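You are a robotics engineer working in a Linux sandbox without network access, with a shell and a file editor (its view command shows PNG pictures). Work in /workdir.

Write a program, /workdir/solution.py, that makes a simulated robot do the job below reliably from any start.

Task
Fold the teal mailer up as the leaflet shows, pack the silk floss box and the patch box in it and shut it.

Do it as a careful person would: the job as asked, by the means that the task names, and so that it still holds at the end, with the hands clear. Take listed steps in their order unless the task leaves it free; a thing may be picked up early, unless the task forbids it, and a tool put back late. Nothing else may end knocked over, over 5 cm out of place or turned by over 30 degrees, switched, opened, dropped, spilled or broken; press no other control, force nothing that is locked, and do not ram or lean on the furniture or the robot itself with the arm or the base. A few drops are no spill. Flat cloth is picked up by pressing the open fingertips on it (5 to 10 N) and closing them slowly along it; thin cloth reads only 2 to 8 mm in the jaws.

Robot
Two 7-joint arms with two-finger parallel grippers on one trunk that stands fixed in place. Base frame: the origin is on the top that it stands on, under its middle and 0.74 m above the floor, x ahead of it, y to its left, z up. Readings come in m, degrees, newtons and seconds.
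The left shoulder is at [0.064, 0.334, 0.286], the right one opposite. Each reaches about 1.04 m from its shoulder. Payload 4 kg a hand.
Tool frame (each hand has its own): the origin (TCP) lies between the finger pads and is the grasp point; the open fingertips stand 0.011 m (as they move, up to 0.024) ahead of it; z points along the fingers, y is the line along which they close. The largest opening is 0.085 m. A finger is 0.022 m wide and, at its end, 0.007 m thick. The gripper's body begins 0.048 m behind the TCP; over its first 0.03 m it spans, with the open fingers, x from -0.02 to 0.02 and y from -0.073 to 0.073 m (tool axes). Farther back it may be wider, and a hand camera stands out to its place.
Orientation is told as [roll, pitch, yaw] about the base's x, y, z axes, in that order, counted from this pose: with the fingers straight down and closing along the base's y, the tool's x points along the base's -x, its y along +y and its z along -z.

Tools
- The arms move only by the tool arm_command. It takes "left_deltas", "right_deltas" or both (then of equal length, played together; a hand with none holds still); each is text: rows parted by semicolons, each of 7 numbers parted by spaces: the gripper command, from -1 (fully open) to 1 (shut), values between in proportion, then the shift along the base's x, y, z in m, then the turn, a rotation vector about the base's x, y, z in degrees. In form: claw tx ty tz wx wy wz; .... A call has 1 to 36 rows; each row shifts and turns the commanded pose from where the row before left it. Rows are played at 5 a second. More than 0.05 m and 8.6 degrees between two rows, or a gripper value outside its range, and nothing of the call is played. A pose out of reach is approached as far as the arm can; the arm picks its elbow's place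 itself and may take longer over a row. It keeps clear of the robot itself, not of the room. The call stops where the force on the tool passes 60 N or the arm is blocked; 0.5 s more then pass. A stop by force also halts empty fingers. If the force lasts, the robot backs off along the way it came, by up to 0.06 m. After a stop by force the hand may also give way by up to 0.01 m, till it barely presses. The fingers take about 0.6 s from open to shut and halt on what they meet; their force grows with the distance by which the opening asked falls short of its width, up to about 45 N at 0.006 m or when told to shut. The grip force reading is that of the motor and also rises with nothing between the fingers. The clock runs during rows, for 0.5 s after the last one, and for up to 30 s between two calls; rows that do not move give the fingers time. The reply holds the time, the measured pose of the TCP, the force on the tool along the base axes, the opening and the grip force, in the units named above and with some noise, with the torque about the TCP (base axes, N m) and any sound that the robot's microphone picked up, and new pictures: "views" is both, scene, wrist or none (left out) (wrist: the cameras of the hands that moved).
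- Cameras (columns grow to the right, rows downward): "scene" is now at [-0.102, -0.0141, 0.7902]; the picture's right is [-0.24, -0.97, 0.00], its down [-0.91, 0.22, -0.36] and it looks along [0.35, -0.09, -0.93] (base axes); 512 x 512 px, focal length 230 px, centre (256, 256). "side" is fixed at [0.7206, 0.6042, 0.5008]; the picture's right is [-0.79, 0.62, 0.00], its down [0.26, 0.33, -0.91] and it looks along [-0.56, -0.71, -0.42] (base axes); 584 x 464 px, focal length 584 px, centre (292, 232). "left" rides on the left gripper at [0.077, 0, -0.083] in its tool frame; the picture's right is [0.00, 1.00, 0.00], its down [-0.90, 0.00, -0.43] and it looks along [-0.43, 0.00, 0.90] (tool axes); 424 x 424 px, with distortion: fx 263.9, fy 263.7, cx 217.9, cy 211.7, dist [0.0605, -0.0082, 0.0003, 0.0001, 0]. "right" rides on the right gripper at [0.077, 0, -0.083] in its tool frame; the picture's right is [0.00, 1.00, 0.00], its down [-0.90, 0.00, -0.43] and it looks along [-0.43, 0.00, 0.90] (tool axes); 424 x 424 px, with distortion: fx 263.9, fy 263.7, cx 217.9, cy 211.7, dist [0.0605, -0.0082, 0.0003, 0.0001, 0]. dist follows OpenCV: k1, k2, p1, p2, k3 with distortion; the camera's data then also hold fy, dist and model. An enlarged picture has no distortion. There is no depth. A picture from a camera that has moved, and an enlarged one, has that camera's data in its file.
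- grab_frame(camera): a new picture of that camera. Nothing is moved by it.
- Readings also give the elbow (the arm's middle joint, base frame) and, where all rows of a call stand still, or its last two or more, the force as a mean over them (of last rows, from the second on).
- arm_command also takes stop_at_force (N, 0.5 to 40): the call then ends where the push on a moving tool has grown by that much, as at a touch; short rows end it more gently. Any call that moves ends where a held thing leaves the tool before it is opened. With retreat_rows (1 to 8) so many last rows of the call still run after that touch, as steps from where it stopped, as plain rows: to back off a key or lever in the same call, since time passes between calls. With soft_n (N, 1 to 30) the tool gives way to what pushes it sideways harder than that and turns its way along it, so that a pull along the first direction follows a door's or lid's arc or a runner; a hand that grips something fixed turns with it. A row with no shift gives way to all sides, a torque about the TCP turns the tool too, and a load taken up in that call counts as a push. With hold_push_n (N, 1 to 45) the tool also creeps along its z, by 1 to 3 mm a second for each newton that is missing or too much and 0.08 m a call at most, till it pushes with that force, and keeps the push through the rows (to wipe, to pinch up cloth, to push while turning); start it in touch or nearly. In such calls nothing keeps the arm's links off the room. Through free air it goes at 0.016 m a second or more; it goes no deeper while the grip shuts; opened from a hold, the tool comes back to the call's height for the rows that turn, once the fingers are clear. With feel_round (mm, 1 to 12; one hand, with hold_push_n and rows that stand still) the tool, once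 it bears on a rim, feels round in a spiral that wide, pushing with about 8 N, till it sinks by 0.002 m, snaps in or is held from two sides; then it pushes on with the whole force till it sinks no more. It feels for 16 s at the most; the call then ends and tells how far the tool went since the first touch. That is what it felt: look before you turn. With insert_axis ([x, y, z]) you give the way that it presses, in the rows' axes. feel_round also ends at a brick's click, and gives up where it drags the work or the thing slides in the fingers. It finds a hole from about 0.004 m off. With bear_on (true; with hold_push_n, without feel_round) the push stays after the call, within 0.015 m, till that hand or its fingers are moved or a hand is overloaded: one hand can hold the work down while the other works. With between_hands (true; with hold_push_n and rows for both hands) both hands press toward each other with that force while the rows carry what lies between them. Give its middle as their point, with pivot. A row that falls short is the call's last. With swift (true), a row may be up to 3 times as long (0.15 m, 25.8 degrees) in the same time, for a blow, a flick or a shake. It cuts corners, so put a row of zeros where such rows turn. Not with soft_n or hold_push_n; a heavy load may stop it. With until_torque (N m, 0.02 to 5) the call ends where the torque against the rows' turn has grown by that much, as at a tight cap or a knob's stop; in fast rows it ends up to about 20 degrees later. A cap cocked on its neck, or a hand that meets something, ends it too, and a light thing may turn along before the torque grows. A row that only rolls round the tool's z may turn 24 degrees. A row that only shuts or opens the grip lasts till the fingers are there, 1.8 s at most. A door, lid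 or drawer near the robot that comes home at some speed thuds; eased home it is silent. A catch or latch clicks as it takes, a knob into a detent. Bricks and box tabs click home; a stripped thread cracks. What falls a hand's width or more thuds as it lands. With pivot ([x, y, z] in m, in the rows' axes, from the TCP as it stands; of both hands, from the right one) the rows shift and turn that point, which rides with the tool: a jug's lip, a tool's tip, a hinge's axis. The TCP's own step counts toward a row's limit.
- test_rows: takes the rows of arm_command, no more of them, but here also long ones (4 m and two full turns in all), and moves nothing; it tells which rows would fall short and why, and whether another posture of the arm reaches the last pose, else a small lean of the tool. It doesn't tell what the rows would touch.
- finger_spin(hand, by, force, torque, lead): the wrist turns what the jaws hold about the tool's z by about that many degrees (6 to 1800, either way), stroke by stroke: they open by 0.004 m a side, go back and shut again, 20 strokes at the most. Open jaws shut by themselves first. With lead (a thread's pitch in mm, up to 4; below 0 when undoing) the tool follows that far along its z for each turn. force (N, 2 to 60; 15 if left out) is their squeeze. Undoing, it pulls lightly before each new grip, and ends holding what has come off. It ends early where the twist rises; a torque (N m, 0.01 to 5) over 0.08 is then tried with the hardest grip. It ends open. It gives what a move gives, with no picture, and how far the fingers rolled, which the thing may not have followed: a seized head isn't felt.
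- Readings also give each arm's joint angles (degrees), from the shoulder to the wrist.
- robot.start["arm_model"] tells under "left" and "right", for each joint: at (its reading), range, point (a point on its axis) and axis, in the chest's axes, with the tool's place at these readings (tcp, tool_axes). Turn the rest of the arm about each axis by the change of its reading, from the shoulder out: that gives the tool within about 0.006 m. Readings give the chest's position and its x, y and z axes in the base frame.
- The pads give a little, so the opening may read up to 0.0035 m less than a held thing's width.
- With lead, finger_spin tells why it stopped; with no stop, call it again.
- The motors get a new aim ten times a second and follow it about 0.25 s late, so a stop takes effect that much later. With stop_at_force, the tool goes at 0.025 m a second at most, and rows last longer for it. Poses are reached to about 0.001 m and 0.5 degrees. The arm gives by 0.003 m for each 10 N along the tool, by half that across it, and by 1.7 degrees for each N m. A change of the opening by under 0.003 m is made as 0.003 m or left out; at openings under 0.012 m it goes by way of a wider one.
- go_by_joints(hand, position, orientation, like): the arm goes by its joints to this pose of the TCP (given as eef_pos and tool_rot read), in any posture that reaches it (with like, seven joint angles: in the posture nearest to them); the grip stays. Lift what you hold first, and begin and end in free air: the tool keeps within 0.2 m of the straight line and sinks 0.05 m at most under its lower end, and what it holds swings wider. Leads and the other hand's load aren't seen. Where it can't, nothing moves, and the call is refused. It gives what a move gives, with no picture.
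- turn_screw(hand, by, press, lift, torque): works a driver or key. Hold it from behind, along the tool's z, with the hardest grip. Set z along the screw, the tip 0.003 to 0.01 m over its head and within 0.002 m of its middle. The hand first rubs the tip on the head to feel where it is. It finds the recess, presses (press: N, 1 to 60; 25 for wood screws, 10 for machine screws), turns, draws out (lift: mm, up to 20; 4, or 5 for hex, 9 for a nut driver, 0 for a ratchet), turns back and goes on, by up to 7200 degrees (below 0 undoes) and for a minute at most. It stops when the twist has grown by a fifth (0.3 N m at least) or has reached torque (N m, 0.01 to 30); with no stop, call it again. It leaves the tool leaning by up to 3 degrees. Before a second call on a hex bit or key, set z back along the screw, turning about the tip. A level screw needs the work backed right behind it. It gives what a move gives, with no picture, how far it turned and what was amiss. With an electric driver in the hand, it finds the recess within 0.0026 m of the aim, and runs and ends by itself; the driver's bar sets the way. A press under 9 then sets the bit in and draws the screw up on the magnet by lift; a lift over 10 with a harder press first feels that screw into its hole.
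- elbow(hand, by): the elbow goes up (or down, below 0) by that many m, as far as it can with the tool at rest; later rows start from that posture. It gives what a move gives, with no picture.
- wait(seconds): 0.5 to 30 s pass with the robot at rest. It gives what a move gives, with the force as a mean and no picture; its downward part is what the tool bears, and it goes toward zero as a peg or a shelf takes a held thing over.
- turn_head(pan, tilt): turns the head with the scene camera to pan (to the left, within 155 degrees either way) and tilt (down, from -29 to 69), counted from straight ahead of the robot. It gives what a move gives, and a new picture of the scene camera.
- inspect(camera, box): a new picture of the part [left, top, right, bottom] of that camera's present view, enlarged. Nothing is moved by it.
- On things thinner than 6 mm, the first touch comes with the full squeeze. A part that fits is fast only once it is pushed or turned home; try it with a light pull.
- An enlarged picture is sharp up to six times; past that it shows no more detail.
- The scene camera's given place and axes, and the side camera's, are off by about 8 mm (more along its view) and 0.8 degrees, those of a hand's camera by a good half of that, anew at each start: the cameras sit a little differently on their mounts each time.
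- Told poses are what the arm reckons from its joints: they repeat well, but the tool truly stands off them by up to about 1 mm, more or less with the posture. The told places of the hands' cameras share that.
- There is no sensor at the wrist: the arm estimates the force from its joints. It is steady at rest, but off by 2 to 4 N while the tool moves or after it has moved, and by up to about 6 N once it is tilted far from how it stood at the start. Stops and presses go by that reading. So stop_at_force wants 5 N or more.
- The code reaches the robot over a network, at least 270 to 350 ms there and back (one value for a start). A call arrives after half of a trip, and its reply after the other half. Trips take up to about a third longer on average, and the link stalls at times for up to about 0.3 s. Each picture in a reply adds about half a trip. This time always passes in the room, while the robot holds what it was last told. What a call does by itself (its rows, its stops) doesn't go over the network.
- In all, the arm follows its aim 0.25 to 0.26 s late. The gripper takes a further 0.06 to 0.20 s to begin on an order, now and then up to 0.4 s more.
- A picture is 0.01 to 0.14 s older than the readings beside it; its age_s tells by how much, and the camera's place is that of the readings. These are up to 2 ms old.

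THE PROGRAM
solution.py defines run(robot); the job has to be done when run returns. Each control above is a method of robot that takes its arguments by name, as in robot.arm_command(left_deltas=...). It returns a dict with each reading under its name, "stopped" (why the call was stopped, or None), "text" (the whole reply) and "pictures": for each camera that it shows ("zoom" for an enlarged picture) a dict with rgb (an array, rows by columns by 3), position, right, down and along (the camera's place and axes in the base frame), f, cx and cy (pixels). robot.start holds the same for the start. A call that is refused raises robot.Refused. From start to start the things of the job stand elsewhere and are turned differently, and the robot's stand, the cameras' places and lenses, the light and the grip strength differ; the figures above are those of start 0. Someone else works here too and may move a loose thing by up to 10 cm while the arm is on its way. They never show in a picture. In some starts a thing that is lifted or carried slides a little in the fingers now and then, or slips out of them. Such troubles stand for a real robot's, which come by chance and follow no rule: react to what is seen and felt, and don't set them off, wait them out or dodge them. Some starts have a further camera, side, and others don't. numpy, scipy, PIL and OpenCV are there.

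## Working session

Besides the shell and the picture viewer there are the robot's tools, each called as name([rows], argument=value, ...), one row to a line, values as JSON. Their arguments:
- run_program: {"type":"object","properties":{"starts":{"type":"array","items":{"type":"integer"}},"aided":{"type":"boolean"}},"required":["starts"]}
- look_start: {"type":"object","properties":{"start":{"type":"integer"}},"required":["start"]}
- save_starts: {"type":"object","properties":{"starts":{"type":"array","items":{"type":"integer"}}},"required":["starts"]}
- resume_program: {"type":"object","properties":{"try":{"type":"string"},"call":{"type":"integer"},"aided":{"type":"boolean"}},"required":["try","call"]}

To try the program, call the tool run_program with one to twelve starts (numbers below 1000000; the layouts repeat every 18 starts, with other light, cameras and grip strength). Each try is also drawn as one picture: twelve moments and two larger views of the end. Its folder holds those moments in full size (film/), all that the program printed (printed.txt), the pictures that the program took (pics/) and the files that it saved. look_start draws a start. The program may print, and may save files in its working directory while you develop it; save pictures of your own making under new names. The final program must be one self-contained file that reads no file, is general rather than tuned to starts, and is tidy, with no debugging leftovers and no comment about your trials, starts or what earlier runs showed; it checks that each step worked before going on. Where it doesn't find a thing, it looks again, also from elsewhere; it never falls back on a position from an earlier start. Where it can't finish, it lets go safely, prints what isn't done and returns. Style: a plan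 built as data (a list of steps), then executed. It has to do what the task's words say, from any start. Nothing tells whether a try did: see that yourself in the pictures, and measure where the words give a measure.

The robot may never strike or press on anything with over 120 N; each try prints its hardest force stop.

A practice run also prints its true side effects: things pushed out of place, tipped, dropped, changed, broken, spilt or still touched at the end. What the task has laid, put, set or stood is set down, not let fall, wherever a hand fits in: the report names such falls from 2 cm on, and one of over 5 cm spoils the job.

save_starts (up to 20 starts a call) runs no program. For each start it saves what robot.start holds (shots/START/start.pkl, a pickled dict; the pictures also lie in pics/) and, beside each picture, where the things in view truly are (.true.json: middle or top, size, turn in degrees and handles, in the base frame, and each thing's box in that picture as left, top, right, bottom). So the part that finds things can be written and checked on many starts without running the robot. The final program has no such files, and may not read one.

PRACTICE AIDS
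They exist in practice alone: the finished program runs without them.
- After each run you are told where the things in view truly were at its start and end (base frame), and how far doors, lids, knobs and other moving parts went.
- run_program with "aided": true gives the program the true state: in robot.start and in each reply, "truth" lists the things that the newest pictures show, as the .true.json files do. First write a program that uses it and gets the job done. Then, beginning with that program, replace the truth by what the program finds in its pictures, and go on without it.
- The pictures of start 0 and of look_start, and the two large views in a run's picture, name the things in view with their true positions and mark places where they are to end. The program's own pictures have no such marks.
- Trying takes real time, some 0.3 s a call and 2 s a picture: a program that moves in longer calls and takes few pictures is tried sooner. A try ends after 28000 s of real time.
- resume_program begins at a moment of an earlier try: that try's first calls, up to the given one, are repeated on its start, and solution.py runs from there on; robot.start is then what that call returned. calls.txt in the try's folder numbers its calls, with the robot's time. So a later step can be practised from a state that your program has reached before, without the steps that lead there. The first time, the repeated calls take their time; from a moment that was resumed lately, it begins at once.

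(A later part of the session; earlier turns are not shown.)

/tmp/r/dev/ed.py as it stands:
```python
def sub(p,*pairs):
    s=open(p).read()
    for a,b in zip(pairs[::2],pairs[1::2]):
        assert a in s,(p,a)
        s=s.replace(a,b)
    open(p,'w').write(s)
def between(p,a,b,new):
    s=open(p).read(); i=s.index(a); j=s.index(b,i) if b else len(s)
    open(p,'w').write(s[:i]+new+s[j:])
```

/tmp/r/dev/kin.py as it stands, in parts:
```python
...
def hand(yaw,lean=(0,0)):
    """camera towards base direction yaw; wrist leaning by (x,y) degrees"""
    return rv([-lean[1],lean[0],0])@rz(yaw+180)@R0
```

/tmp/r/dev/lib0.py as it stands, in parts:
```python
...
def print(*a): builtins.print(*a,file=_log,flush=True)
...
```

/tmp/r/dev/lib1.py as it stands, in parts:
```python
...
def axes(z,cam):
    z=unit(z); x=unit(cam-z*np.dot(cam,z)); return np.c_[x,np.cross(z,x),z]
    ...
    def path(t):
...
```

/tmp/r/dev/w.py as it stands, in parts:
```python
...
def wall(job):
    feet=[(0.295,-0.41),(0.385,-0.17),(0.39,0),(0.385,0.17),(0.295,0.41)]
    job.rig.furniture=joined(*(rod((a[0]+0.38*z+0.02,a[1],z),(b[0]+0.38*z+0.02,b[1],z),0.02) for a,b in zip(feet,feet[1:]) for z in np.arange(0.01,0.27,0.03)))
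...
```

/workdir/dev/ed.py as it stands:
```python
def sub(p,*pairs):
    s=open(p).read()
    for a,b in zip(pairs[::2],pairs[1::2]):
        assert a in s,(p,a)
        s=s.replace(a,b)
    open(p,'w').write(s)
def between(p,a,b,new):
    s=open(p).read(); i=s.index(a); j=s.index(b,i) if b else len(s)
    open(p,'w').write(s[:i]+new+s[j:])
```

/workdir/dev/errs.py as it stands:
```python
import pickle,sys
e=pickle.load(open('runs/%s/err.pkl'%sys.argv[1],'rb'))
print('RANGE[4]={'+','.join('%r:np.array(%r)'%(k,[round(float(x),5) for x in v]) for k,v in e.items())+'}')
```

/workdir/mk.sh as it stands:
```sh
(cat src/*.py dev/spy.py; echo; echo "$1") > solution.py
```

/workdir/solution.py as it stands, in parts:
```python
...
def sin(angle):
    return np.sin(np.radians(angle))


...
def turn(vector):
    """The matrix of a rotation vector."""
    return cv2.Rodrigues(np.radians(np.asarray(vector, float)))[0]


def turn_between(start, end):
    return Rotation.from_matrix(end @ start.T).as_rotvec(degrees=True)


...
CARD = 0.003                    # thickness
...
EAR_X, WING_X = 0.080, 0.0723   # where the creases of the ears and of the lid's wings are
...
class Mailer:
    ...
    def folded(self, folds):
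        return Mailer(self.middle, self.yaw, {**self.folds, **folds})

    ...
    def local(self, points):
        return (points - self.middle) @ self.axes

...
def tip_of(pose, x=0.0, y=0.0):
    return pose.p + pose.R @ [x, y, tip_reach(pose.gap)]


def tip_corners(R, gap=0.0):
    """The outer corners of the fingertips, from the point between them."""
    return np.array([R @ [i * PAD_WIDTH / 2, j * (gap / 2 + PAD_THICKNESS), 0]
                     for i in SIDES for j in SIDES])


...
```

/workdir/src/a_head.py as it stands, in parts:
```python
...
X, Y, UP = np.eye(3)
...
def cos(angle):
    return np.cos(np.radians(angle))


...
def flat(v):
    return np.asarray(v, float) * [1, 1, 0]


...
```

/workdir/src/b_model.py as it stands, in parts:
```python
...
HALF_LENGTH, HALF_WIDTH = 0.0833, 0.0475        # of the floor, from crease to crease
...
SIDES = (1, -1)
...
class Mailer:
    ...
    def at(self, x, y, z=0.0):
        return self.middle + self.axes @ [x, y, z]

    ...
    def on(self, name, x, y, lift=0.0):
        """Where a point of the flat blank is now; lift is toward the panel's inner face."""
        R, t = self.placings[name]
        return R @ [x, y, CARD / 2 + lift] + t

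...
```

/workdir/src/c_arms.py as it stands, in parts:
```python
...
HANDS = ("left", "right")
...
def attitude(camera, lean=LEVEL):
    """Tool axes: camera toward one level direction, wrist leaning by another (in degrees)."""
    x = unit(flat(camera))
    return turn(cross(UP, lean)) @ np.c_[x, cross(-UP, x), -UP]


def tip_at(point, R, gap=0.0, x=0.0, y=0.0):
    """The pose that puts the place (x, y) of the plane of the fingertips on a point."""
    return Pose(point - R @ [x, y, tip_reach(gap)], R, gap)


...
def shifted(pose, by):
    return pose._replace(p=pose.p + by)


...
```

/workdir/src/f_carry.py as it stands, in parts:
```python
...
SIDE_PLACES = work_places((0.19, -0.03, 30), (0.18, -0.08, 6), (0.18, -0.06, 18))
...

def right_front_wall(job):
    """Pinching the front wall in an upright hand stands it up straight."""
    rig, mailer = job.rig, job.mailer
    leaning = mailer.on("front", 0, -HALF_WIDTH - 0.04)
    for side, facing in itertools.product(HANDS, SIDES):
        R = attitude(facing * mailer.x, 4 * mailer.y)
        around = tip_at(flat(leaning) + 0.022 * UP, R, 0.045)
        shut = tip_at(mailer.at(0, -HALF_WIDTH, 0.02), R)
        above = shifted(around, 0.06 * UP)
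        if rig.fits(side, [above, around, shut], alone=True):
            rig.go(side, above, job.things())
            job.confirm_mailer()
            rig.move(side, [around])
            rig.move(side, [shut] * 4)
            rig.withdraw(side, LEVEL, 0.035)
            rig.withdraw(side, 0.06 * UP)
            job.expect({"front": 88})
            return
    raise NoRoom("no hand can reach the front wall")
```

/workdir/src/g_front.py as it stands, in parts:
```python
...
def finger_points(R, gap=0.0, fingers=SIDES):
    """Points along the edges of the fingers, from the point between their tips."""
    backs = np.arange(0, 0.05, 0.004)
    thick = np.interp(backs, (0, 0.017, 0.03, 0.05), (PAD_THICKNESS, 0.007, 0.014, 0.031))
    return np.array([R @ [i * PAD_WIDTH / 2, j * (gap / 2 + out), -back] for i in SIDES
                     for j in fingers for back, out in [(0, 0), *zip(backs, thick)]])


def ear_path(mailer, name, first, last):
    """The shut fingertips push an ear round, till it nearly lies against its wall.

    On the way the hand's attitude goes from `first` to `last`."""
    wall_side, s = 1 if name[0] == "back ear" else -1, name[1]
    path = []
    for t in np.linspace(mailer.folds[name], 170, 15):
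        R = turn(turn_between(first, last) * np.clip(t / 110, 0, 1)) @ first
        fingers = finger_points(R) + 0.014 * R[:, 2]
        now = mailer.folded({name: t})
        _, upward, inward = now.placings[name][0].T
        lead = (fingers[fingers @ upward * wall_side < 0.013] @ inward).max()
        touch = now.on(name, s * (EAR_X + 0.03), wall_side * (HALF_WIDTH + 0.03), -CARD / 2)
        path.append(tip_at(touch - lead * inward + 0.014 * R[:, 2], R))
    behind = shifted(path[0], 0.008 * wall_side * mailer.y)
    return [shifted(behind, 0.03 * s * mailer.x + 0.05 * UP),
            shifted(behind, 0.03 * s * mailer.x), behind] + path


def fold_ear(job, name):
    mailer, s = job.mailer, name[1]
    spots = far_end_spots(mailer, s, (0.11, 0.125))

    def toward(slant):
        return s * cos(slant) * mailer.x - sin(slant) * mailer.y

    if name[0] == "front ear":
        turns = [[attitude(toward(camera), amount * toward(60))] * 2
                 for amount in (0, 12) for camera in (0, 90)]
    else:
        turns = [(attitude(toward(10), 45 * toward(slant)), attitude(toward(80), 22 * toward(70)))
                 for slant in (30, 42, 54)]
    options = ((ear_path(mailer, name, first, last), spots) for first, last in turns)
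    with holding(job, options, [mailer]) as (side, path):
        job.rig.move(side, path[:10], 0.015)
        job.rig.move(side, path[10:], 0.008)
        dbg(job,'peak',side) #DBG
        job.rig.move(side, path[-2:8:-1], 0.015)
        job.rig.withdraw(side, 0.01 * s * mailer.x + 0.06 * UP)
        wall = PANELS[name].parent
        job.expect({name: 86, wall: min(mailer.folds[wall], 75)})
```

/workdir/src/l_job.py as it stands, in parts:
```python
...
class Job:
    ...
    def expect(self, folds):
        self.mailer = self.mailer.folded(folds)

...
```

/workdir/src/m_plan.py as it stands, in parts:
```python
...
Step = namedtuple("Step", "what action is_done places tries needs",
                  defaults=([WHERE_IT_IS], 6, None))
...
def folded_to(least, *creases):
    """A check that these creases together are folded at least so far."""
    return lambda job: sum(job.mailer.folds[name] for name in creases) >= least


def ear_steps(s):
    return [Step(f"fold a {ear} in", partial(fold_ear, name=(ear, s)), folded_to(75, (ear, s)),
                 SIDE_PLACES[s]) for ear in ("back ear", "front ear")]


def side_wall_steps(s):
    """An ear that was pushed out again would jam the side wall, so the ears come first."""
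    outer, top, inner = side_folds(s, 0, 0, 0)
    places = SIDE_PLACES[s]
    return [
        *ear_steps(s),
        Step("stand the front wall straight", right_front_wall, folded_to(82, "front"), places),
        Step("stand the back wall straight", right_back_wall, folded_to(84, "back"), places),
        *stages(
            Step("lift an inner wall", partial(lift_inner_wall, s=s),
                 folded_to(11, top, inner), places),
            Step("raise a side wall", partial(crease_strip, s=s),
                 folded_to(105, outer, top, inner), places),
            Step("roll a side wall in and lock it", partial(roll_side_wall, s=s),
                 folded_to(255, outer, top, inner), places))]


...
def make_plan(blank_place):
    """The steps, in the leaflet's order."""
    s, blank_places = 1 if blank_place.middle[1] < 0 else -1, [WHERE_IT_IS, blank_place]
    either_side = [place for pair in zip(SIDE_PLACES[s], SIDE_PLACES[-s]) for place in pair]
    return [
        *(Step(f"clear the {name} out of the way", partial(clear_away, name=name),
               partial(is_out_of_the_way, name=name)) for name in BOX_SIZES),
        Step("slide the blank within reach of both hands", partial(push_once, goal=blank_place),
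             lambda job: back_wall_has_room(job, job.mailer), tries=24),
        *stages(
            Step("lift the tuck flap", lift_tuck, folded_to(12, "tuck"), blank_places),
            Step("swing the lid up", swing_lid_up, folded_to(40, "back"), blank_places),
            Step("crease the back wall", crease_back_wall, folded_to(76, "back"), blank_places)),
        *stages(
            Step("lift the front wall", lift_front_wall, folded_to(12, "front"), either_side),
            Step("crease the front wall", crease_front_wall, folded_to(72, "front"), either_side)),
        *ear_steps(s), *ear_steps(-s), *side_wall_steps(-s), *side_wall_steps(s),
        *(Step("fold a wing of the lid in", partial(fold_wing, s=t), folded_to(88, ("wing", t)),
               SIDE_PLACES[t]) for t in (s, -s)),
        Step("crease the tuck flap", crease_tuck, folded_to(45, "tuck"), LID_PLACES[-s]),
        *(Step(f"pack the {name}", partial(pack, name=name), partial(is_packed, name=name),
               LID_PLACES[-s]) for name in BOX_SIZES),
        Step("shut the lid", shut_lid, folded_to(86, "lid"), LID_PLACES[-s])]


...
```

```bash
cd /workdir && sed -n '/stand the front/,$p' runs/106_start138/log.txt | grep -v ELBOW | cut -c1-250; echo ======; sed -n '/stand the front/,/crease the tuck/p' runs/106_start141/log.txt | grep -v ELBOW | cut -c1-250 | head -40; sed -n 50,89p src/h_side.py; grep -n "SIDE_PLACES =" -A8 src/*.py
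```

```text
== stand the front wall straight 270
[281 648s] done: front=83 back=76 tuck=25 fe+=87 be+=84 fe-=87 be-=86 | [ 0.188 -0.031] 60 err [-0.4  0.2] -0.5  
== stand the back wall straight 281
draw right 0 0.038
[292 668s] done: front=82 back=88 tuck=24 fe+=87 be+=84 fe-=88 be-=87 | [ 0.187 -0.032] 59 err [-0.6  0.2] -0.5  
== lift an inner wall 292
hold right [ 0.116  -0.018   0.0057] [-0.35  0.27 -0.9 ] [-0.5 -0.9 -0.1] work [ 0.2237 -0.022   0.03  ] [ 0.  0. -1.]
[299 690s] peak: front=82 back=87 tuck=25 fe+=89 be+=84 t+=12 i+=51 fe-=86 be-=82 | [0.185, -0.034, 0.002] 59  lag [-0.4  0.3  0. ] gap 0.0000
[306 699s] done: front=82 back=87 tuck=24 fe+=89 be+=84 i+=19 fe-=90 be-=87 | [ 0.185 -0.033] 59 err [0.1 0.8] 0.1  
== raise a side wall 306
hold right [-0.0453  0.0104  0.0065] [-0.27  0.14 -0.95] [ 0.8 -0.5 -0.3] work [ 0.2209 -0.01    0.0468] [-0.4  -0.33 -0.85]
[316 743s] held: front=81 back=85 tuck=25? fe+=104 be+=120 o+=92 t+=82 i+=21 fe-=86 be-=82 | [0.185, -0.034, 0.002] 59  lag [ 0.8 -0.8  4.2] gap 0.0000
[323 752s] done: front=81 back=86 tuck=24 fe+=87 be+=81 o+=53 t+=49 i+=23 fe-=88 be-=86 | [ 0.185 -0.034] 59 err [-0.3  0.1] 0.1  
== roll a side wall in and lock it 323
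hold right [-0.1354  0.0036  0.0072] [-0.44  0.   -0.9 ] [-0.5 -0.9  0.2] work [ 0.1639 -0.      0.1122] [-0.41 -0.14 -0.9 ]
[331 779s] squeezed: front=82 back=85? tuck=25? fe+=89 be+=89 o+=90 t+=70 i+=110 fe-=86 be-=82 | [0.185, -0.034, 0.002] 59  lag [ 0.1  0.1 -0. ] gap 0.0092
[336 787s] pressed: front=82? back=85? tuck=25? fe+=91 be+=84 o+=54 t+=49 i+=70 fe-=86 be-=82 | [0.185, -0.034, 0.002] 59  lag [-2.   0.2  8.2] gap 0.0000
[343 798s] done: front=81 back=84 tuck=24 fe+=89 be+=87 o+=57 t+=26 i+=86 fe-=87 be-=85 | [ 0.185 -0.033] 59 err [-0.2  0.6] 0.2 t+-23 i++22 
== roll a side wall in and lock it 343
hold right [-0.1354  0.0036  0.0072] [-0.44  0.   -0.9 ] [-0.5 -0.9  0.2] work [ 0.1639 -0.      0.1122] [-0.41 -0.14 -0.9 ]
[351 829s] squeezed: front=82 back=84? tuck=25? fe+=89 be+=89 o+=90 t+=70 i+=110 fe-=86 be-=82 | [0.185, -0.034, 0.002] 59 1 lag [-0.5  0.2 -0. ] gap 0.0092
[356 837s] pressed: front=82? back=84? tuck=25? fe+=89 be+=89 o+=90 t+=71 i+=106 fe-=86 be-=82 | [0.185, -0.034, 0.002] 59  lag [-0.4 -0.3  8.7] gap 0.0000
[363 848s] done: front=81 back=85 tuck=24 fe+=90 be+=90 o+=90 t+=92 i+=91 fe-=87 be-=85 | [ 0.184 -0.034] 59 err [-0.8  0.2] 0.2 t++22 i+-15 
== stand the front wall straight 363
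draw right 0 0.054
[385 893s] done: front=83 back=85 tuck=23 fe+=87 be+=86 o+=55 t+=36 i+=79 fe-=87 be-=84 | [0.204 0.036] 119 err [0.3 0.2] -0.7 t+-13 i++14 
== lift an inner wall 385
draw left 0 0.046
hold left [-0.1067 -0.018   0.0058] [-0.35 -0.27 -0.9 ] [-0.5  0.9 -0.1] work [-0.2237 -0.022   0.03  ] [ 0.  0. -1.]
[403 944s] peak: front=82 back=87 tuck=25 fe+=89 be+=84 o+=52? t+=49? i+=64? fe-=85 be-=82 t-=43 i-=16 | [0.197, 0.037, 0.002] 120  lag [ 0.1 -0.5 -0.3] gap 0.0000
[410 953s] done: front=83 back=86 tuck=23 fe+=87 be+=90 o+=53 t+=38 i+=75 fe-=88 be-=84 i-=17 | [0.198 0.037] 120 err [0.6 0.6] -0.4 t+-10 i++10 t--16 i-+15 
== raise a side wall 410
trouble with the step 'raise a side wall': the hands cannot both reach the mailer
[413 953s] done: front=83 back=86 tuck=23 fe+=86 be+=91 o+=54 t+=39 i+=74 fe-=88 be-=85 i-=16 | [0.197 0.037] 120 err [0.5 0.7] -0.3 t+-9 i++10 t--16 i-+14 
== raise a side wall 413
draw left 0 0.053
trouble with the step 'raise a side wall': the hands cannot both reach the mailer
[427 985s] done: front=82 back=87 tuck=25 fe+=87 be+=87 o+=53 t+=45 i+=68 fe-=87 be-=85 i-=15 | [0.183 0.08 ] 96 err [0.1 0.3] 0.3 i-+13 
== raise a side wall 427
draw left 0 0.069
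trouble with the step 'raise a side wall': the hands cannot both reach the mailer
[441 1029s] done: front=83 back=86 lid=6 tuck=22 fe+=91 be+=86 o+=54 t+=46 i+=66 fe-=88 be-=85 i-=13 | [0.182 0.06 ] 108 err [0.6 0.5] -0.1 t--15 i-+12 
== raise a side wall 441
draw left 0 0.06
trouble with the step 'raise a side wall': the hands cannot both reach the mailer
[455 1070s] done: front=83 back=85 lid=6 tuck=22 fe+=84 be+=89 o+=53 t+=51 i+=61 fe-=88 be-=85 t-=4 i-=12 | [0.195 0.032] 120 err [0.4 0.1] -0.3 t--13 i-+10 
== raise a side wall 455
draw left 0 0.055
trouble with the step 'raise a side wall': the hands cannot both reach the mailer
[469 1107s] done: front=82 back=87 tuck=24 fe+=87 be+=84 o+=53 t+=51 i+=61 fe-=86 be-=85 i-=12 | [0.184 0.081] 96 err [0.3 0.6] 0.0 i-+10 
== raise a side wall 469
draw left 0 0.07
trouble with the step 'raise a side wall': the hands cannot both reach the mailer
[483 1150s] done: front=83 back=85 lid=7 tuck=22 fe+=87 be+=86 o+=53 t+=54 i+=57 fe-=88 be-=86 t-=5 i-=11 | [0.183 0.06 ] 108 err [0.3 0.4] -0.4 i+-7 t--12 i-+9 
stopped: it did not work in 6 tries; not done: raise a side wall, roll a side wall in and lock it, fold a wing of the lid in, crease the tuck flap, pack the silk floss box, pack the patch box, shut the lid
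======
== stand the front wall straight 250
[261 615s] done: front=82 back=77 tuck=25 fe+=90 be+=84 t+=4 fe-=88 be-=85 i-=5 | [ 0.191 -0.031] 60 err [0.5 1.4] -0.4  
== stand the back wall straight 261
draw right 0 0.043
[272 636s] done: front=82 back=90 tuck=24 fe+=92 be+=85 fe-=88 be-=86 i-=5 | [ 0.191 -0.03 ] 60 err [0.7 1.1] -0.3  
== lift an inner wall 272
hold right [ 0.1203 -0.0183  0.007 ] [-0.24  0.37 -0.9 ] [-0.5 -0.8 -0.2] work [ 0.2237 -0.022   0.03  ] [ 0.  0. -1.]
[279 658s] peak: front=82 back=88 tuck=24 fe+=89 be+=83 t+=14 i+=47 fe-=86 be-=84 | [0.188, -0.033, 0.002] 59  lag [ 0.2 -0.5 -0.7] gap 0.0000
[286 668s] done: front=82 back=89 tuck=24 fe+=93 be+=85 i+=18 fe-=87 be-=86 i-=5 | [ 0.189 -0.031] 59 err [0.7 1.6] 0.2  
== raise a side wall 286
hold right [-0.0453  0.0104  0.0065] [-0.27  0.14 -0.95] [ 0.8 -0.5 -0.3] work [ 0.2209 -0.01    0.0468] [-0.4  -0.33 -0.85]
[296 713s] held: front=82 back=84 tuck=24? fe+=106 be+=119 o+=92 t+=83 i+=18 fe-=86 be-=84 | [0.188, -0.033, 0.002] 59  lag [ 1.6 -1.1  4.2] gap 0.0000
[303 722s] done: front=82 back=86 tuck=25 fe+=89 be+=79 o+=55 t+=47 i+=21 fe-=87 be-=86 i-=5 | [ 0.188 -0.032] 59 err [0.4 1.4] -0.0  
== roll a side wall in and lock it 303
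hold right [-0.1354 -0.0114  0.0073] [-0.44  0.   -0.9 ] [-0.5 -0.9  0.2] work [0.1639 0.     0.1122] [-0.41 -0.14 -0.9 ]
[311 750s] squeezed: front=82 back=84? tuck=24? fe+=89 be+=89 o+=90 t+=71 i+=109 fe-=86 be-=84 | [0.188, -0.033, 0.002] 59  lag [-0.5 -0.1 -0.9] gap 0.0091
   ! 316 ['heard: click']
[316 758s] pressed: front=82? back=84? tuck=24? fe+=89 be+=89 o+=90 t+=94 i+=86 fe-=86 be-=84 | [0.188, -0.033, 0.002] 59  lag [-1.   0.1  6.8] gap 0.0000
[323 770s] done: front=88 back=89 tuck=24 fe+=90 be+=90 o+=89 t+=91 i+=92 fe-=88 be-=88 i-=5 | [ 0.188 -0.032] 59 err [0.  0.9] 0.1 i++6 
== lift an inner wall 323
draw right 0 0.059
trouble with the step 'lift an inner wall': the hands cannot both reach the mailer
[337 795s] done: front=89 back=91 tuck=24 fe+=89 be+=90 o+=90 t+=89 i+=90 fe-=90 be-=87 i-=5 | [0.195 0.032] 120 err [ 0.8 -0. ] 0.3  
== lift an inner wall 337
draw left 0 0.053
hold left [-0.1202 -0.0188  0.0079] [-0.5  -0.28 -0.82] [-0.2  1.  -0.2] work [-0.2237 -0.022   0.031 ] [-0.21 -0.02 -0.98]
[355 848s] peak: front=88 back=90 tuck=24 fe+=89 be+=89? o+=90? t+=94? i+=85 fe-=86 be-=84 t-=35 i-=25 | [0.184, 0.085, 0.002] 95  lag [ 0.2 -0.2  0.3] gap 0.0000
[362 856s] done: front=89 back=91 tuck=24 fe+=88 be+=86 o+=90 t+=88 i+=92 fe-=88 be-=88 i-=22 | [0.185 0.084] 95 err [-0.4 -0.4] 0.3 t+-7 i++7 i-+14 
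== raise a side wall 362
hold left [ 0.0807 -0.0051  0.0648] [-0.44  0.   -0.9 ] [ 0.9  0.1 -0.4] work [-0.2206 -0.01    0.0475] [-0.35  0.44 -0.82]
[372 902s] held: front=88? back=90? tuck=24? fe+=90 be+=90 o+=90 t+=94 i+=85 fe-=90 be-=90 o-=90 t-=91 i-=11 | [0.185, 0.085, 0.002] 95  lag [-0.9 -0.5  3.6] gap 0.0000
   borne 0.942
[379 910s] done: front=89 back=91 tuck=25 fe+=87 be+=86 o+=90 t+=87 i+=93 fe-=85 be-=85 o-=54 t-=43 i-=19 | [0.184 0.085] 95 err [-0.6 -0.3] 0.4 t+-7 i++8 i-+9 
== roll a side wall in and lock it 379
hold left [ 0.0807 -0.0051  0.0648] [-0.44  0.   -0.9 ] [ 0.9  0.1 -0.4] work [-0.1639 -0.      0.1122] [-0.31  0.3  -0.9 ]
[387 935s] squeezed: front=89? back=90? tuck=24? fe+=90 be+=90 o+=90 t+=95 i+=85 fe-=90 be-=90 o-=90 t-=72 i-=109 | [0.185, 0.085, 0.002] 95  lag [ 0.2 -0.2 -0.2] gap 0.0095
   ! 392 ['heard: click']
[392 944s] pressed: front=89? back=90? tuck=24? fe+=90 be+=90 o+=90 t+=95 i+=85 fe-=90 be-=90 o-=90 t-=94 i-=85 | [0.185, 0.085, 0.002] 95  lag [1.8 0.  6.9] gap 0.0000
[399 951s] done: front=89 back=91 tuck=25 fe+=87 be+=86 o+=90 t+=87 i+=93 fe-=90 be-=90 o-=90 t-=90 i-=90 | [0.184 0.085] 95 err [-0.6 -0.3] 0.4 t+-7 i++8 
== fold a wing of the lid in 399
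        rig.wait(15)
        dbg(job,'held',side) #DBG
        rig.move(side, [path[-4], shifted(path[-6], 0.02 * s * mailer.x)], 0.012)
        job.expect(side_folds(s, 50, 55, 28))


def astride(mailer, s, aside, x, z, gap, lean=0):
    """The hand astride a side wall, with the tip of its outer finger at (x, z)."""
    R = turn(cross(UP, s * mailer.x) * lean) @ attitude(-mailer.y, -aside * mailer.y)
    return standing(mailer.at(s * (x - gap / 2 * cos(lean)), 0, z), R, gap)


def roll_path(mailer, s, aside):
    """The inner finger wipes the inner wall over and down while the outer one backs the wall."""
    return [astride(mailer, s, aside, *place) for place in (
        (0.185, 0.10, 0.045, 20), (0.18, 0.045, 0.045, 20), (0.125, 0.047, 0.045, 20),
        (0.088, 0.045, 0.045, 20), (0.087, 0.03, 0.037, 10), (0.087, 0.005, 0.032),
        (0.086, 0.007, 0.016), (RIM_X, 0.008, 0))]


def roll_side_wall(job, s):
    """Roll the inner wall over the ears and push its tab into the floor."""
    rig, mailer = job.rig, job.mailer
    paths = (roll_path(mailer, s, aside) for aside in (16, 22, 12))
    with holding_far_end(job, s, paths, (0.11, 0.125)) as (side, path):
        rig.move(side, path[:2], 0.012)
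        rig.move(side, path[2:] + path[-1:] * 2, 0.005)
        dbg(job,'squeezed',side) #DBG
        squeezed = rig.measured(side)
        rig.move(side, [squeezed._replace(gap=0.0125)] * 5)
        rig.withdraw(side, LEVEL, 0.03)
        rig.withdraw(side, 0.07 * UP)
        on_top = standing(flat(tip_of(squeezed)) - 0.0015 * s * mailer.x + RIM_Z * UP, squeezed.R)
        rig.move(side, [shifted(on_top, 0.015 * UP)] * 3)
        rig.move(side, [shifted(on_top, -0.008 * UP)] * 2, 0.004)
        dbg(job,'pressed',side) #DBG
        rig.withdraw(side, 0.04 * UP)
        job.expect({(name, s): 90 for name in ("outer", "top", "inner", "front ear", "back ear")})


src/f_carry.py:8:SIDE_PLACES = work_places((0.19, -0.03, 30), (0.18, -0.08, 6), (0.18, -0.06, 18))
src/f_carry.py-9-LID_PLACES = work_places((0.19, 0.06, 30), (0.18, 0.06, 22), (0.2, 0.06, 34))
src/f_carry.py-10-
src/f_carry.py-11-
src/f_carry.py-12-def pinch_pose(mailer, name, x, y, facing, gap, slant=0):
src/f_carry.py-13-    """The hand astride a panel, from its free edge, with the fingertips at its point (x, y)."""
src/f_carry.py-14-    R = mailer.placings[name][0]
src/f_carry.py-15-    normal, inward = facing * R[:, 2], -turn(slant * R[:, 2]) @ R @ PANELS[name].outward
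src/f_carry.py-16-    return tip_at(mailer.on(name, x, y), np.c_[cross(normal, inward), normal, inward], gap)
```

```bash
cd /workdir && cat > dev/t19.py <<'P'
import glob,re,collections
C=collections.Counter()
for f in sorted(glob.glob('runs/*/log.txt')):
    if int(f[5:8])<75: continue
    L=open(f).read().replace('?','').split('\n'); on=False; last=''
    g=lambda k,l:int((re.search(' '+re.escape(k)+r'=(-?\d+)',l) or [0,0])[1])
    for l in L:
        if l.startswith('=='): on='roll a side' in l; click=''; stage='a'
        if 'heard: click' in l and not on: C['click elsewhere',step]+=1
        if l.startswith('=='): step=l[3:].rsplit(' ',1)[0]
        if on and l.startswith('hold'): s='+' if float(re.search(r'work \[ *(\S+)',l)[1])>0 else '-'
        if on and 'heard: click' in l: click+=stage
        if on and 'squeezed:' in l: stage='b'
        if on and 'pressed:' in l and 'front' in l:
            ok=g('t'+s,l)>=88 and g('o'+s,l)>85
            C[click,ok]+=1; stage='c'
            if not(ok and click): print(f[5:-8],click,'front',g('front',l),'back',g('back',l),[g(k+s,l) for k in('o','t','i')])
print(C)
P
python3 dev/t19.py; grep -n "def call" -A32 src/c_arms.py | head -90; grep -n "def attitude" -A8 src/*.py
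```

```text
106_start138  front 82 back 85 [54, 49, 70]
106_start138  front 82 back 84 [90, 71, 106]
Counter({('b', True): 87, ('', False): 2})
src/c_arms.py:35:def attitude(camera, lean=LEVEL):
src/c_arms.py-36-    """Tool axes: camera toward one level direction, wrist leaning by another (in degrees)."""
src/c_arms.py-37-    x = unit(flat(camera))
src/c_arms.py-38-    return turn(cross(UP, lean)) @ np.c_[x, cross(-UP, x), -UP]
src/c_arms.py-39-
src/c_arms.py-40-
src/c_arms.py-41-def tip_at(point, R, gap=0.0, x=0.0, y=0.0):
src/c_arms.py-42-    """The pose that puts the place (x, y) of the plane of the fingertips on a point."""
src/c_arms.py-43-    return Pose(point - R @ [x, y, tip_reach(gap)], R, gap)
```

```bash
cd /workdir && sed -n '/^class Rig/,$p' src/c_arms.py | head -150; sed -n '/lift the front/,/crease the front/p' runs/106_start139/log.txt | grep -v ELBOW | cut -c1-220; grep -h "heard" runs/10[36]*/log.txt | sed 's/.*heard/heard/' | sort | uniq -c
```

```text
class Rig:
    """Moves both hands through lists of absolute poses and keeps what the robot reports."""

    def __init__(self, robot):
        self.robot = robot
        self.reading = robot.start
        self.arms = {side: Arm(robot.start, side) for side in HANDS}
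        self.furniture, self.table_outline = UNSEEN, None
        for side, arm in self.arms.items():
            arm.pose = self.measured(side)

    def note(self, reply):
        self.reading = reply
        return reply

    def wait(self, seconds):
        self.note(self.robot.wait(seconds=seconds))

    def measured(self, side):
        R = Rotation.from_euler("xyz", self.reading[side + "_tool_rot"], degrees=True).as_matrix()
        return Pose(np.array(self.reading[side + "_eef_pos"]), R @ POINTING_DOWN,
                    float(np.clip(self.reading[side + "_finger_gap"], 0, WIDEST)))

    def steps(self, side, path, step):
        """The path cut into poses that are one row apart."""
        pose, poses = self.arms[side].pose, []
        for goal in path:
            spin = turn_between(pose.R, goal.R)
            count = max(1, int(np.ceil(max(norm(goal.p - pose.p) / step, norm(spin) / 8.4) - 1e-6)))
            poses += [Pose(pose.p + k * (goal.p - pose.p), turn(k * spin) @ pose.R, goal.gap)
                      for k in np.arange(1, count + 1) / count]
            pose = goal
        return poses

    def play(self, side, path, step=0.03, **options):
        """Follow a path, `step` metres a row; tells why the hand was stopped, if it was.

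        Card that slides off the fingers ends a call too; then the rest is played."""
        arm, stops = self.arms[side], 0
        while path:
            path = self.steps(side, path, step)
            poses = [arm.pose] + path[:36]
            shifts = np.diff(np.round([pose.p - arm.pose.p for pose in poses], 4), axis=0)
            rows = [np.r_[1 - 2 * b.gap / WIDEST, shift, turn_between(a.R, b.R)]
                    for a, b, shift in zip(poses, poses[1:], shifts)]
            text = "; ".join(" ".join(f"{v:.5f}" for v in row) for row in rows)
            reply = self.note(self.robot.arm_command(
                **{side + "_deltas": text}, views="none", **options))
            stopped, short = reply["stopped"], norm(self.measured(side).p - poses[-1].p)
            if "out of reach" in reply["text"] and short > 0.004:
                stopped = stopped or "out of reach"
            if not stopped:
                arm.pose, path = poses[-1]._replace(p=arm.pose.p + shifts.sum(0)), path[36:]
                continue
            row = re.search(r"row (\d+)", stopped)
            done = min(int(row.group(1)), len(rows)) - 1 if row else 0
            arm.pose, stops = self.measured(side)._replace(gap=path[done].gap), stops + 1
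            if "left the tool" not in stopped or len(arm.cargo) or stops > 5:
                return stopped
            if not arm.pressing:
                self.keep_pressing(OTHER[side])
            path = path[done:]
        return None

    def move(self, side, path, step=0.03):
        stopped = self.play(side, path, step)
        if stopped:
            raise Failure(f"the {side} hand was stopped: {stopped}")

    def withdraw(self, side, by, gap=None, step=0.02):
        """Back the hand off from where it is."""
        pose, self.arms[side].pressing = self.arms[side].pose, None
        goal = Pose(self.measured(side).p + by, pose.R, pose.gap if gap is None else gap)
        self.play(side, [goal], step)

    def over_table(self, point):
        """How far inside the table's edges a point is, seen from above."""
        return cv2.pointPolygonTest(self.table_outline, tuple(point[:2]), True)

    def fixtures(self):
        return joined(POST, self.furniture, *(arm.base for arm in self.arms.values()))

    def obstacles(self, side, *things, alone=False):
        other = self.arms[OTHER[side]]
        return joined(POST, self.furniture, other.spheres(other.parked if alone else other.pose),
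                      *things)

    def fits(self, side, poses, *things, room=0.008, alone=False):
        """Whether the arm can take these poses; `alone` reckons with the other one parked."""
        arm = self.arms[side]
        if any(arm.slack(pose) < 2 for pose in poses):
            return False
        obstacles = self.obstacles(side, *things, alone=alone)
        return all(arm.room(pose, obstacles) > room for pose in poses)

    def routes(self, side, goal):
        """Ways to a pose: straight, then ever higher and wider arches, then random detours."""
        arm = self.arms[side]
        start = arm.pose._replace(gap=goal.gap)
        roll = arm.roll(start)
        roll += 360 * round((arm.sign * self.reading[side + "_joint angles"][6] - roll) / 360)
        rolls = (roll, arm.roll(goal))
        yield arm.blend(start, goal, rolls)
        for height, bulge, swing in itertools.product(
                (0.12, 0.2, 0.28), (0, 0.08, 0.16), (False, True)):
            a, b = (shifted(pose, max(0, height - pose.p[2]) * UP) for pose in (start, goal))
            turns = (roll + wrap(arm.roll(a) - roll), rolls[1] + wrap(arm.roll(b) - rolls[1]))
            over = arm.blend(a, b, turns, swing)
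            over = [shifted(pose, bulge * sin(180 * (i + 1) / len(over)) * X)
                    for i, pose in enumerate(over)]
            yield (arm.blend(start, a, (roll, turns[0])) + over
                   + arm.blend(b, goal, (turns[1], rolls[1])))
        chance = np.random.default_rng(0)
        for _ in range(150):
            a, b = (Pose(backed_off(pose, chance.uniform(0.02, 0.2)).p + chance.normal(0, 0.04, 3),
                         turn(chance.normal(0, 12, 3)) @ pose.R, goal.gap)
                    for pose in (start, goal))
            turns = (roll + wrap(arm.roll(a) - roll), rolls[1] + wrap(arm.roll(b) - rolls[1]))
            yield (arm.blend(start, a, (roll, turns[0]))
                   + arm.blend(a, b, turns, swing=chance.random() < 0.5)
                   + arm.blend(b, goal, (turns[1], rolls[1])))

    def find_route(self, side, goal, *things):
        """The roomiest way to a pose, clear of the robot, the furniture and the things, or None.

        What the hand carries stays well over the table if it can."""
        arm, obstacles = self.arms[side], self.obstacles(side, *things)

        def margin(pose):
            room = min(arm.room(pose, obstacles), arm.slack(pose) / 450)
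            if len(arm.cargo):
                inside = self.over_table(pose.p + pose.R @ arm.cargo[:, :3].mean(0))
                room = min(room, max(0.006, 0.006 + inside / 6))
            return room

        ends = [(pose.p, margin(pose) - 0.002) for pose in (arm.pose._replace(gap=goal.gap), goal)]
        best = (-0.016, None)
        for route in self.routes(side, goal):
            merit = np.inf
            for pose in route:
                wanted = min(0.02, *(had + 0.1 * norm(pose.p - p) for p, had in ends))
                merit = min(merit, margin(pose) - wanted)
                if merit <= best[0]:
                    break
            best = max(best, (merit, route), key=lambda entry: entry[0])
            if merit >= 0:
                break
        if best[0] < 0: print('TIGHT',side,round(best[0],4),arm.pose.p,goal.p) #DBG
        return best[1]

== lift the front wall 128
draw left 0 0.017
   RAISED left [0.0142 0.4261 0.6929] [-0.0651, 0.3751, 0.6849]
hold right [-0.0965 -0.0093  0.007 ] [-0.18  0.55 -0.82] [-0.9 -0.5 -0.1] work [-0.062  -0.1265  0.03  ] [ 0.  0. -1.]
[147 375s] peak: back=86 tuck=26 be+=-10? be-=-10 | [0.19, 0.03, 0.002] 121  lag [-0.1  0.5 -0.1] gap 0.0000
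[154 385s] done: back=86 tuck=24 be+=-10 be-=-9 | [0.191 0.031] 122 err [0.6 1. ] 0.6  
== lift the front wall 154
hold right [-0.0966 -0.0096  0.0071] [-0.18  0.55 -0.82] [-0.9 -0.5 -0.1] work [-0.062  -0.1265  0.03  ] [ 0.  0. -1.]
[161 412s] peak: front=2 back=86 tuck=26 be+=-10? be-=-10 | [0.185, 0.027, 0.002] 123  lag [-0.2  0.2 -0.4] gap 0.0000
[168 422s] done: back=85 tuck=23 be+=-10 be-=-9 | [0.186 0.028] 123 err [0.3 0.5] 0.2  
== lift the front wall 168
draw left 0 0.053
hold right [-0.0965 -0.0094  0.007 ] [-0.18  0.55 -0.82] [-0.9 -0.5 -0.1] work [-0.062  -0.1265  0.03  ] [ 0.  0. -1.]
   RAISED right [ 0.2911 -0.236   0.6247] [0.304, -0.2702, 0.6232]
[187 474s] peak: front=57 back=86 tuck=25 be+=-10? be-=-10 | [0.187, 0.028, 0.002] 122  lag [-0.1 -2.2 -1.2] gap 0.0000
   UNTWIST left [-52.   1. -48. 114. -30.  85. -29.] [ -4.  -1.   0. 115. -30.  85. -29.] [-33.   0. -29. 114. -30.  85. -28.] [-0.0004 -0.0002 -0.0005] [ 0.  -0.8 -0.1]
[195 487s] done: front=26 back=85 tuck=22 be+=-10 be-=-9 | [0.188 0.029] 122 err [1.2 1.3] -0.3  
== crease the front wall 195
     38 heard: click']
```

```bash
cd /workdir && cp old/src_103/{e_skill,e_wall,g_front}.py src/ && python3 - <<'P'
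import sys; sys.path.insert(0,'dev')
from ed import *
between('src/f_carry.py','def right_front_wall(job):','        above = shifted(around','''def set_front_wall(job, angle):
    """Pinching the front wall sets it to the angle of the hand."""
    rig, mailer = job.rig, job.mailer
    leaning = mailer.on("front", 0, -HALF_WIDTH - 0.04)
    for side, facing in itertools.product(HANDS, SIDES):
        R = attitude(facing * mailer.x, (angle - 90) * mailer.y)
        around = tip_at(flat(leaning) + 0.022 * UP, R, 0.045)
        shut = tip_at(mailer.at(0, -HALF_WIDTH - 0.02 * cos(min(angle, 90)), 0.02), R)
''')
sub('src/f_carry.py','job.expect({"front": 88})','job.expect({"front": np.clip(angle, 76, 88)})')
sub('src/m_plan.py','''        Step("stand the front wall straight", right_front_wall, folded_to(82, "front"), places),
''','''        Step("stand the front wall straight", partial(set_front_wall, angle=94),
             folded_to(84, "front"), places),
''','''        *ear_steps(s), *ear_steps(-s),''','''        Step("lean the front wall out, so that its ears clear the table",
             partial(set_front_wall, angle=74), lambda job: job.mailer.folds["front"] < 86,
             SIDE_PLACES[s]),
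        *ear_steps(s), *ear_steps(-s),''')
P
sed -n '/^def set_front_wall/,$p' src/f_carry.py
sh mk.sh "RANGE[:3]=[8,17,-1]; $(python3 dev/errs.py 103_start117)"
cat > dev/t20.py <<'P'
import glob,re,collections,sys
C=collections.defaultdict(collections.Counter)
for f in sorted(glob.glob('runs/*/log.txt')):
    if int(f[5:8])<int(sys.argv[1]) or f[5:8] in('104','105'): continue
    import itertools
    L=[l[3:].rsplit(' ',1)[0] for l in open(f).read().split('\n') if l.startswith('==')]
    for k,g in itertools.groupby(L): C[k][len(list(g))]+=1
for k,v in C.items(): print(k,dict(sorted(v.items())))
P
python3 dev/t20.py 95
```

```text
def set_front_wall(job, angle):
    """Pinching the front wall sets it to the angle of the hand."""
    rig, mailer = job.rig, job.mailer
    leaning = mailer.on("front", 0, -HALF_WIDTH - 0.04)
    for side, facing in itertools.product(HANDS, SIDES):
        R = attitude(facing * mailer.x, (angle - 90) * mailer.y)
        around = tip_at(flat(leaning) + 0.022 * UP, R, 0.045)
        shut = tip_at(mailer.at(0, -HALF_WIDTH - 0.02 * cos(min(angle, 90)), 0.02), R)
        above = shifted(around, 0.06 * UP)
        if rig.fits(side, [above, around, shut], alone=True):
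            rig.go(side, above, job.things())
            job.confirm_mailer()
            rig.move(side, [around])
            rig.move(side, [shut] * 4)
            rig.withdraw(side, LEVEL, 0.035)
            rig.withdraw(side, 0.06 * UP)
            job.expect({"front": np.clip(angle, 76, 88)})
            return
    raise NoRoom("no hand can reach the front wall")


pack the patch box {1: 15, 2: 8, 8: 1}
shut the lid {1: 24}
clear the patch box out of the way {1: 12, 2: 1, 3: 1, 6: 4}
slide the blank within reach of both hands {3: 6, 4: 7, 5: 3, 6: 4, 7: 3, 9: 1, 10: 1, 24: 1}
lift the tuck flap {1: 24}
swing the lid up {1: 24}
crease the back wall {1: 24}
lift the front wall {1: 22, 3: 2}
crease the front wall {1: 23, 2: 1}
fold a back ear in {1: 48}
fold a front ear in {1: 32, 2: 13, 3: 2, 4: 1}
stand the front wall straight {1: 25}
stand the back wall straight {1: 22}
lift an inner wall {1: 47, 2: 1}
raise a side wall {1: 43, 2: 4, 6: 1}
roll a side wall in and lock it {1: 46, 2: 1}
fold a wing of the lid in {2: 23}
crease the tuck flap {1: 23}
pack the silk floss box {1: 15, 2: 8}
clear the silk floss box out of the way {1: 13, 2: 2}
```

resume_program(try="103_start117", call=169, aided=true)

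```text
start 117: the program ran to its end; ended at 780 s after 149 calls; force stops 0; side effects: none; picture: runs/107_start117/film.png
truly, at the start (base frame, m): teal mailer middle [0.107, 0.148, 0.002], turned -175.0 degrees; silk floss box middle [0.166, -0.272, 0.008], turned -117.0 degrees; teal mailer inside top [0.107, 0.144, 0.003], turned -175.0 degrees; patch box middle [0.184, 0.39, 0.008], turned -107.0 degrees; teal mailer left lid wing middle [0.211, 0.006, 0.002], turned to 0.0 degrees (shut 90.0, open 0.0); teal mailer left inner wall middle [0.281, 0.162, 0.002], turned to -0.0 degrees (shut 90.0, open 0.0); teal mailer left back ear middle [0.213, 0.082, 0.002], turned to 0.0 degrees (shut 90.0, open 0.0); teal mailer left wall top middle [0.25, 0.159, 0.002], turned to -0.0 degrees (shut 90.0, open 0.0); teal mailer left outer wall middle [0.219, 0.157, 0.002], turned to -0.0 degrees (shut 90.0, open 0.0); teal mailer lid middle [0.119, -0.002, 0.002], turned to -0.0 degrees (shut 90.0, open 0.0); teal mailer back wall middle [0.113, 0.072, 0.002], turned to -0.0 degrees (shut 90.0, open 0.0); teal mailer tuck flap middle [0.125, -0.072, 0.002], turned to -0.0 degrees (shut 90.0, open 0.0); teal mailer left front ear middle [0.201, 0.23, 0.002], turned to -0.0 degrees (shut 90.0, open 0.0)
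truly, at the end (base frame, m): teal mailer middle [0.188, -0.03, 0.002], turned 60.0 degrees; silk floss box middle [0.18, 0.559, 0.008], turned -116.0 degrees; teal mailer inside top [0.185, -0.028, 0.003], turned 60.0 degrees; patch box middle [0.184, 0.39, 0.008], turned -107.0 degrees; teal mailer tuck flap middle [0.156, -0.012, 0.172], turned to 27.3 degrees (shut 90.0, open 0.0); teal mailer right lid wing middle [0.192, 0.074, 0.104], turned to 0.8 degrees (shut 90.0, open 0.0); teal mailer left lid wing middle [0.101, -0.087, 0.104], turned to 0.9 degrees (shut 90.0, open 0.0); teal mailer lid middle [0.146, -0.006, 0.104], turned to 1.1 degrees (shut 90.0, open 0.0); teal mailer left front ear middle [0.171, -0.114, 0.028], turned to 85.5 degrees (shut 90.0, open 0.0); teal mailer front wall middle [0.229, -0.053, 0.03], turned to 90.5 degrees (shut 90.0, open 0.0); teal mailer right inner wall middle [0.274, 0.122, 0.002], turned to -0.0 degrees (shut 90.0, open 0.0); teal mailer right back ear middle [0.204, 0.055, 0.029], turned to 85.3 degrees (shut 90.0, open 0.0); teal mailer right wall top middle [0.259, 0.095, 0.002], turned to 0.9 degrees (shut 90.0, open 0.0); teal mailer right front ear middle [0.251, 0.026, 0.028], turned to 89.4 degrees (shut 90.0, open 0.0); teal mailer left back ear middle [0.121, -0.091, 0.029], turned to 73.8 degrees (shut 90.0, open 0.0); teal mailer right outer wall middle [0.243, 0.067, 0.002], turned to 0.1 degrees (shut 90.0, open 0.0)
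truly, parts that move: teal mailer left lid wing turns from 90 (shut) to 0 (open) degrees: 0 at the start, 0 to 1 on the way, 0.9 at the end; teal mailer left inner wall turns from 90 (shut) to 0 (open) degrees: -0 at the start, -0 to -0 on the way, -0 at the end; teal mailer left back ear turns from 90 (shut) to 0 (open) degrees: 0 at the start, -13.2 to 164.7 on the way, 73.8 at the end; teal mailer left wall top turns from 90 (shut) to 0 (open) degrees: -0 at the start, -0 to 1 on the way, 0.8 at the end; teal mailer left outer wall turns from 90 (shut) to 0 (open) degrees: -0 at the start, -4.4 to 1.7 on the way, 0.5 at the end; teal mailer lid turns from 90 (shut) to 0 (open) degrees: -0 at the start, -0 to 1.2 on the way, 1.1 at the end; teal mailer back wall turns from 90 (shut) to 0 (open) degrees: -0 at the start, -0 to 92.9 on the way, 89 at the end; teal mailer tuck flap turns from 90 (shut) to 0 (open) degrees: -0 at the start, -0 to 28.2 on the way, 27.3 at the end
```

```bash
cd /workdir && grep -v 'ELBOW\|^hold\|^draw\|   box' runs/107_start117/log.txt | cut -c1-200 | head -40
```

```text
   fits silk floss box []
== lean the front wall out, so that its ears clear the table 12
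[23 521s] done: front=74 back=86 tuck=27 fe+=-24 be+=-12 fe-=-25 be-=-12 | [0.187 0.028] 121 err [-0.7  0.1] -0.0  
== fold a back ear in 23
[31 544s] peak: front=77 back=77 tuck=28? fe+=-24 be+=-13 fe-=-24 be-=165 | [0.188, 0.028, 0.002] 121  lag [-0.3 -0.7  0.2] gap 0.0000
[39 555s] done: front=77 back=77 tuck=28 fe+=-24 be+=-12 fe-=-24 be-=86 | [0.187 0.028] 121 err [-0.8  0.2] -0.0  
== fold a front ear in 39
[47 578s] peak: front=94 back=76? tuck=28? fe+=-24 be+=-13 o+=3 fe-=119 be-=85 o-=-2 | [0.189, 0.045, 0.006] 127 3 lag [-12.4  -4.6   3.5] gap 0.0000
[55 589s] done: front=88 back=77 tuck=28 fe+=-25 be+=-16 fe-=68 be-=75 t-=7 | [0.194 0.041] 128 err [-0.8  0.1] 0.5 t-+6 
== fold a front ear in 55
   RAISED left [0.2199 0.1785 0.6444] [0.2591, 0.22, 0.6399]
[75 634s] peak: front=78 back=89 tuck=28? fe+=-24 be+=-13 fe-=165 be-=74 | [0.191, 0.029, 0.002] 120  lag [-0.3 -0.3  0.2] gap 0.0000
[83 645s] done: front=77 back=89 tuck=27 fe+=-24 be+=-13 fe-=89 be-=74 t-=8 i-=-5 | [0.19  0.029] 120 err [-1.1  0.2] -0.1 t-+7 
== fold a back ear in 83
   RAISED left [0.3112 0.262  0.6166] [0.3268, 0.322, 0.6109]
[103 692s] peak: front=77 back=77 tuck=28? fe+=-23 be+=164 fe-=86 be-=74 | [0.19, -0.032, 0.002] 60  lag [-0.5 -0.5 -0. ] gap 0.0000
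[111 705s] done: front=77 back=77 tuck=28 fe+=-23 be+=87 fe-=87 be-=75 t-=8 i-=-5 | [ 0.189 -0.03 ] 60 err [-0.7  1.5] 0.3  
== fold a front ear in 111
[119 728s] peak: front=73 back=77 tuck=28? fe+=172 be+=85 fe-=86 be-=74 | [0.19, -0.031, 0.002] 60  lag [ 0.2 -0.3 -0.6] gap 0.0000
[127 741s] done: front=73 back=78 tuck=28 fe+=90 be+=87 fe-=87 be-=75 t-=6 | [ 0.189 -0.03 ] 61 err [-1.1  1.6] -0.5  
== stand the front wall straight 127
[138 758s] done: front=91 back=78 tuck=28 fe+=92 be+=88 fe-=87 be-=75 t-=6 | [ 0.189 -0.03 ] 61 err [-1.1  0.7] -0.4  
== stand the back wall straight 138
[149 778s] done: front=91 back=91 tuck=27 fe+=94 be+=87 fe-=87 be-=75 t-=4 | [ 0.187 -0.029] 60 err [-1.   1.1] 0.4  
the mailer is folded, packed and shut
```

```bash
cd /workdir && python3 - <<'P'
import sys; sys.path.insert(0,'dev')
from ed import *
sub('src/g_front.py','''def ear_path(mailer, name, first, last):
    """The shut fingertips push an ear round, till it nearly lies against its wall.

    On the way the hand's attitude goes from `first` to `last`."""''','''def ear_path(mailer, name, first, last, height):
    """The shut fingertips push an ear round, till it nearly lies against its wall.

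    They begin at this height, and on the way the hand's attitude goes from `first` to `last`."""''',
'''        R = turn(turn_between(first, last) * np.clip(t / 110, 0, 1)) @ first
        fingers = finger_points(R) + 0.014 * R[:, 2]
''','''        R = turn(turn_between(first, last) * np.clip(t / 110, 0, 1)) @ first
        up = np.interp(t, (0, 110), (height, 0.03))
        fingers = finger_points(R) + 0.014 * R[:, 2]
''','''        lead = (fingers[fingers @ upward * wall_side < 0.013] @ inward).max()
        touch = now.on(name, s * (EAR_X + 0.03), wall_side * (HALF_WIDTH + 0.03), -CARD / 2)
''','''        lead = (fingers[fingers @ upward * wall_side < 0.043 - up] @ inward).max()
        touch = now.on(name, s * (EAR_X + 0.03), wall_side * (HALF_WIDTH + up), -CARD / 2)
''','''        turns = [[attitude(toward(camera), amount * toward(60))] * 2
                 for amount in (0, 12) for camera in (0, 90)]
    else:
        turns = [(attitude(toward(10), 45 * toward(slant)), attitude(toward(80), 22 * toward(70)))
                 for slant in (30, 42, 54)]
    options = ((ear_path(mailer, name, first, last), spots) for first, last in turns)
''','''        ways = [(attitude(toward(90), 25 * toward(80)),
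                 attitude(toward(camera), amount * toward(60)), 0.022)
                for amount in (0, 12) for camera in (0, 90)]
    else:
        ways = [(attitude(toward(10), 45 * toward(slant)), attitude(toward(80), 22 * toward(70)),
                 0.03) for slant in (30, 42, 54)]
    options = ((ear_path(mailer, name, *way), spots) for way in ways)
''')
P
cat > /tmp/t.py <<'P'
import sys; sys.path.insert(0,'.')
from solution import *
import builtins
for s in SIDES:
  m=SIDE_PLACES[s][0].folded({'front':91,'back':77,('front ear',s):-24})
  tw=lambda a:s*cos(a)*m.x-sin(a)*m.y
  for p in ear_path(m,('front ear',s),attitude(tw(90),25*tw(80)),attitude(tw(0)),0.022)[::2]:
    if s>0: builtins.print((m.local(tip_of(p))*1e3).round(), (m.local(tip_of(p)+tip_corners(p.R))[:,2].min()*1e3).round(), (m.axes.T@p.R[:,2]).round(2))
P
sh mk.sh "RANGE[:3]=[9,13,-1]; $(python3 dev/errs.py 103_start117)"; python3 /tmp/t.py
```

```text
[129. -78.  61.] 56.0 [-0.07  0.42 -0.91]
[ 99. -78.  11.] 6.0 [-0.07  0.42 -0.91]
[105. -64.  11.] 6.0 [-0.07  0.42 -0.91]
[112. -50.  12.] 8.0 [-0.11  0.35 -0.93]
[111. -34.  13.] 10.0 [-0.13  0.24 -0.96]
[102. -21.  15.] 13.0 [-0.1   0.12 -0.99]
[ 89. -14.  16.] 16.0 [-0.03  0.03 -1.  ]
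[ 75. -13.  17.] 17.0 [ 0. -0. -1.]
[ 59. -20.  17.] 17.0 [ 0. -0. -1.]
```

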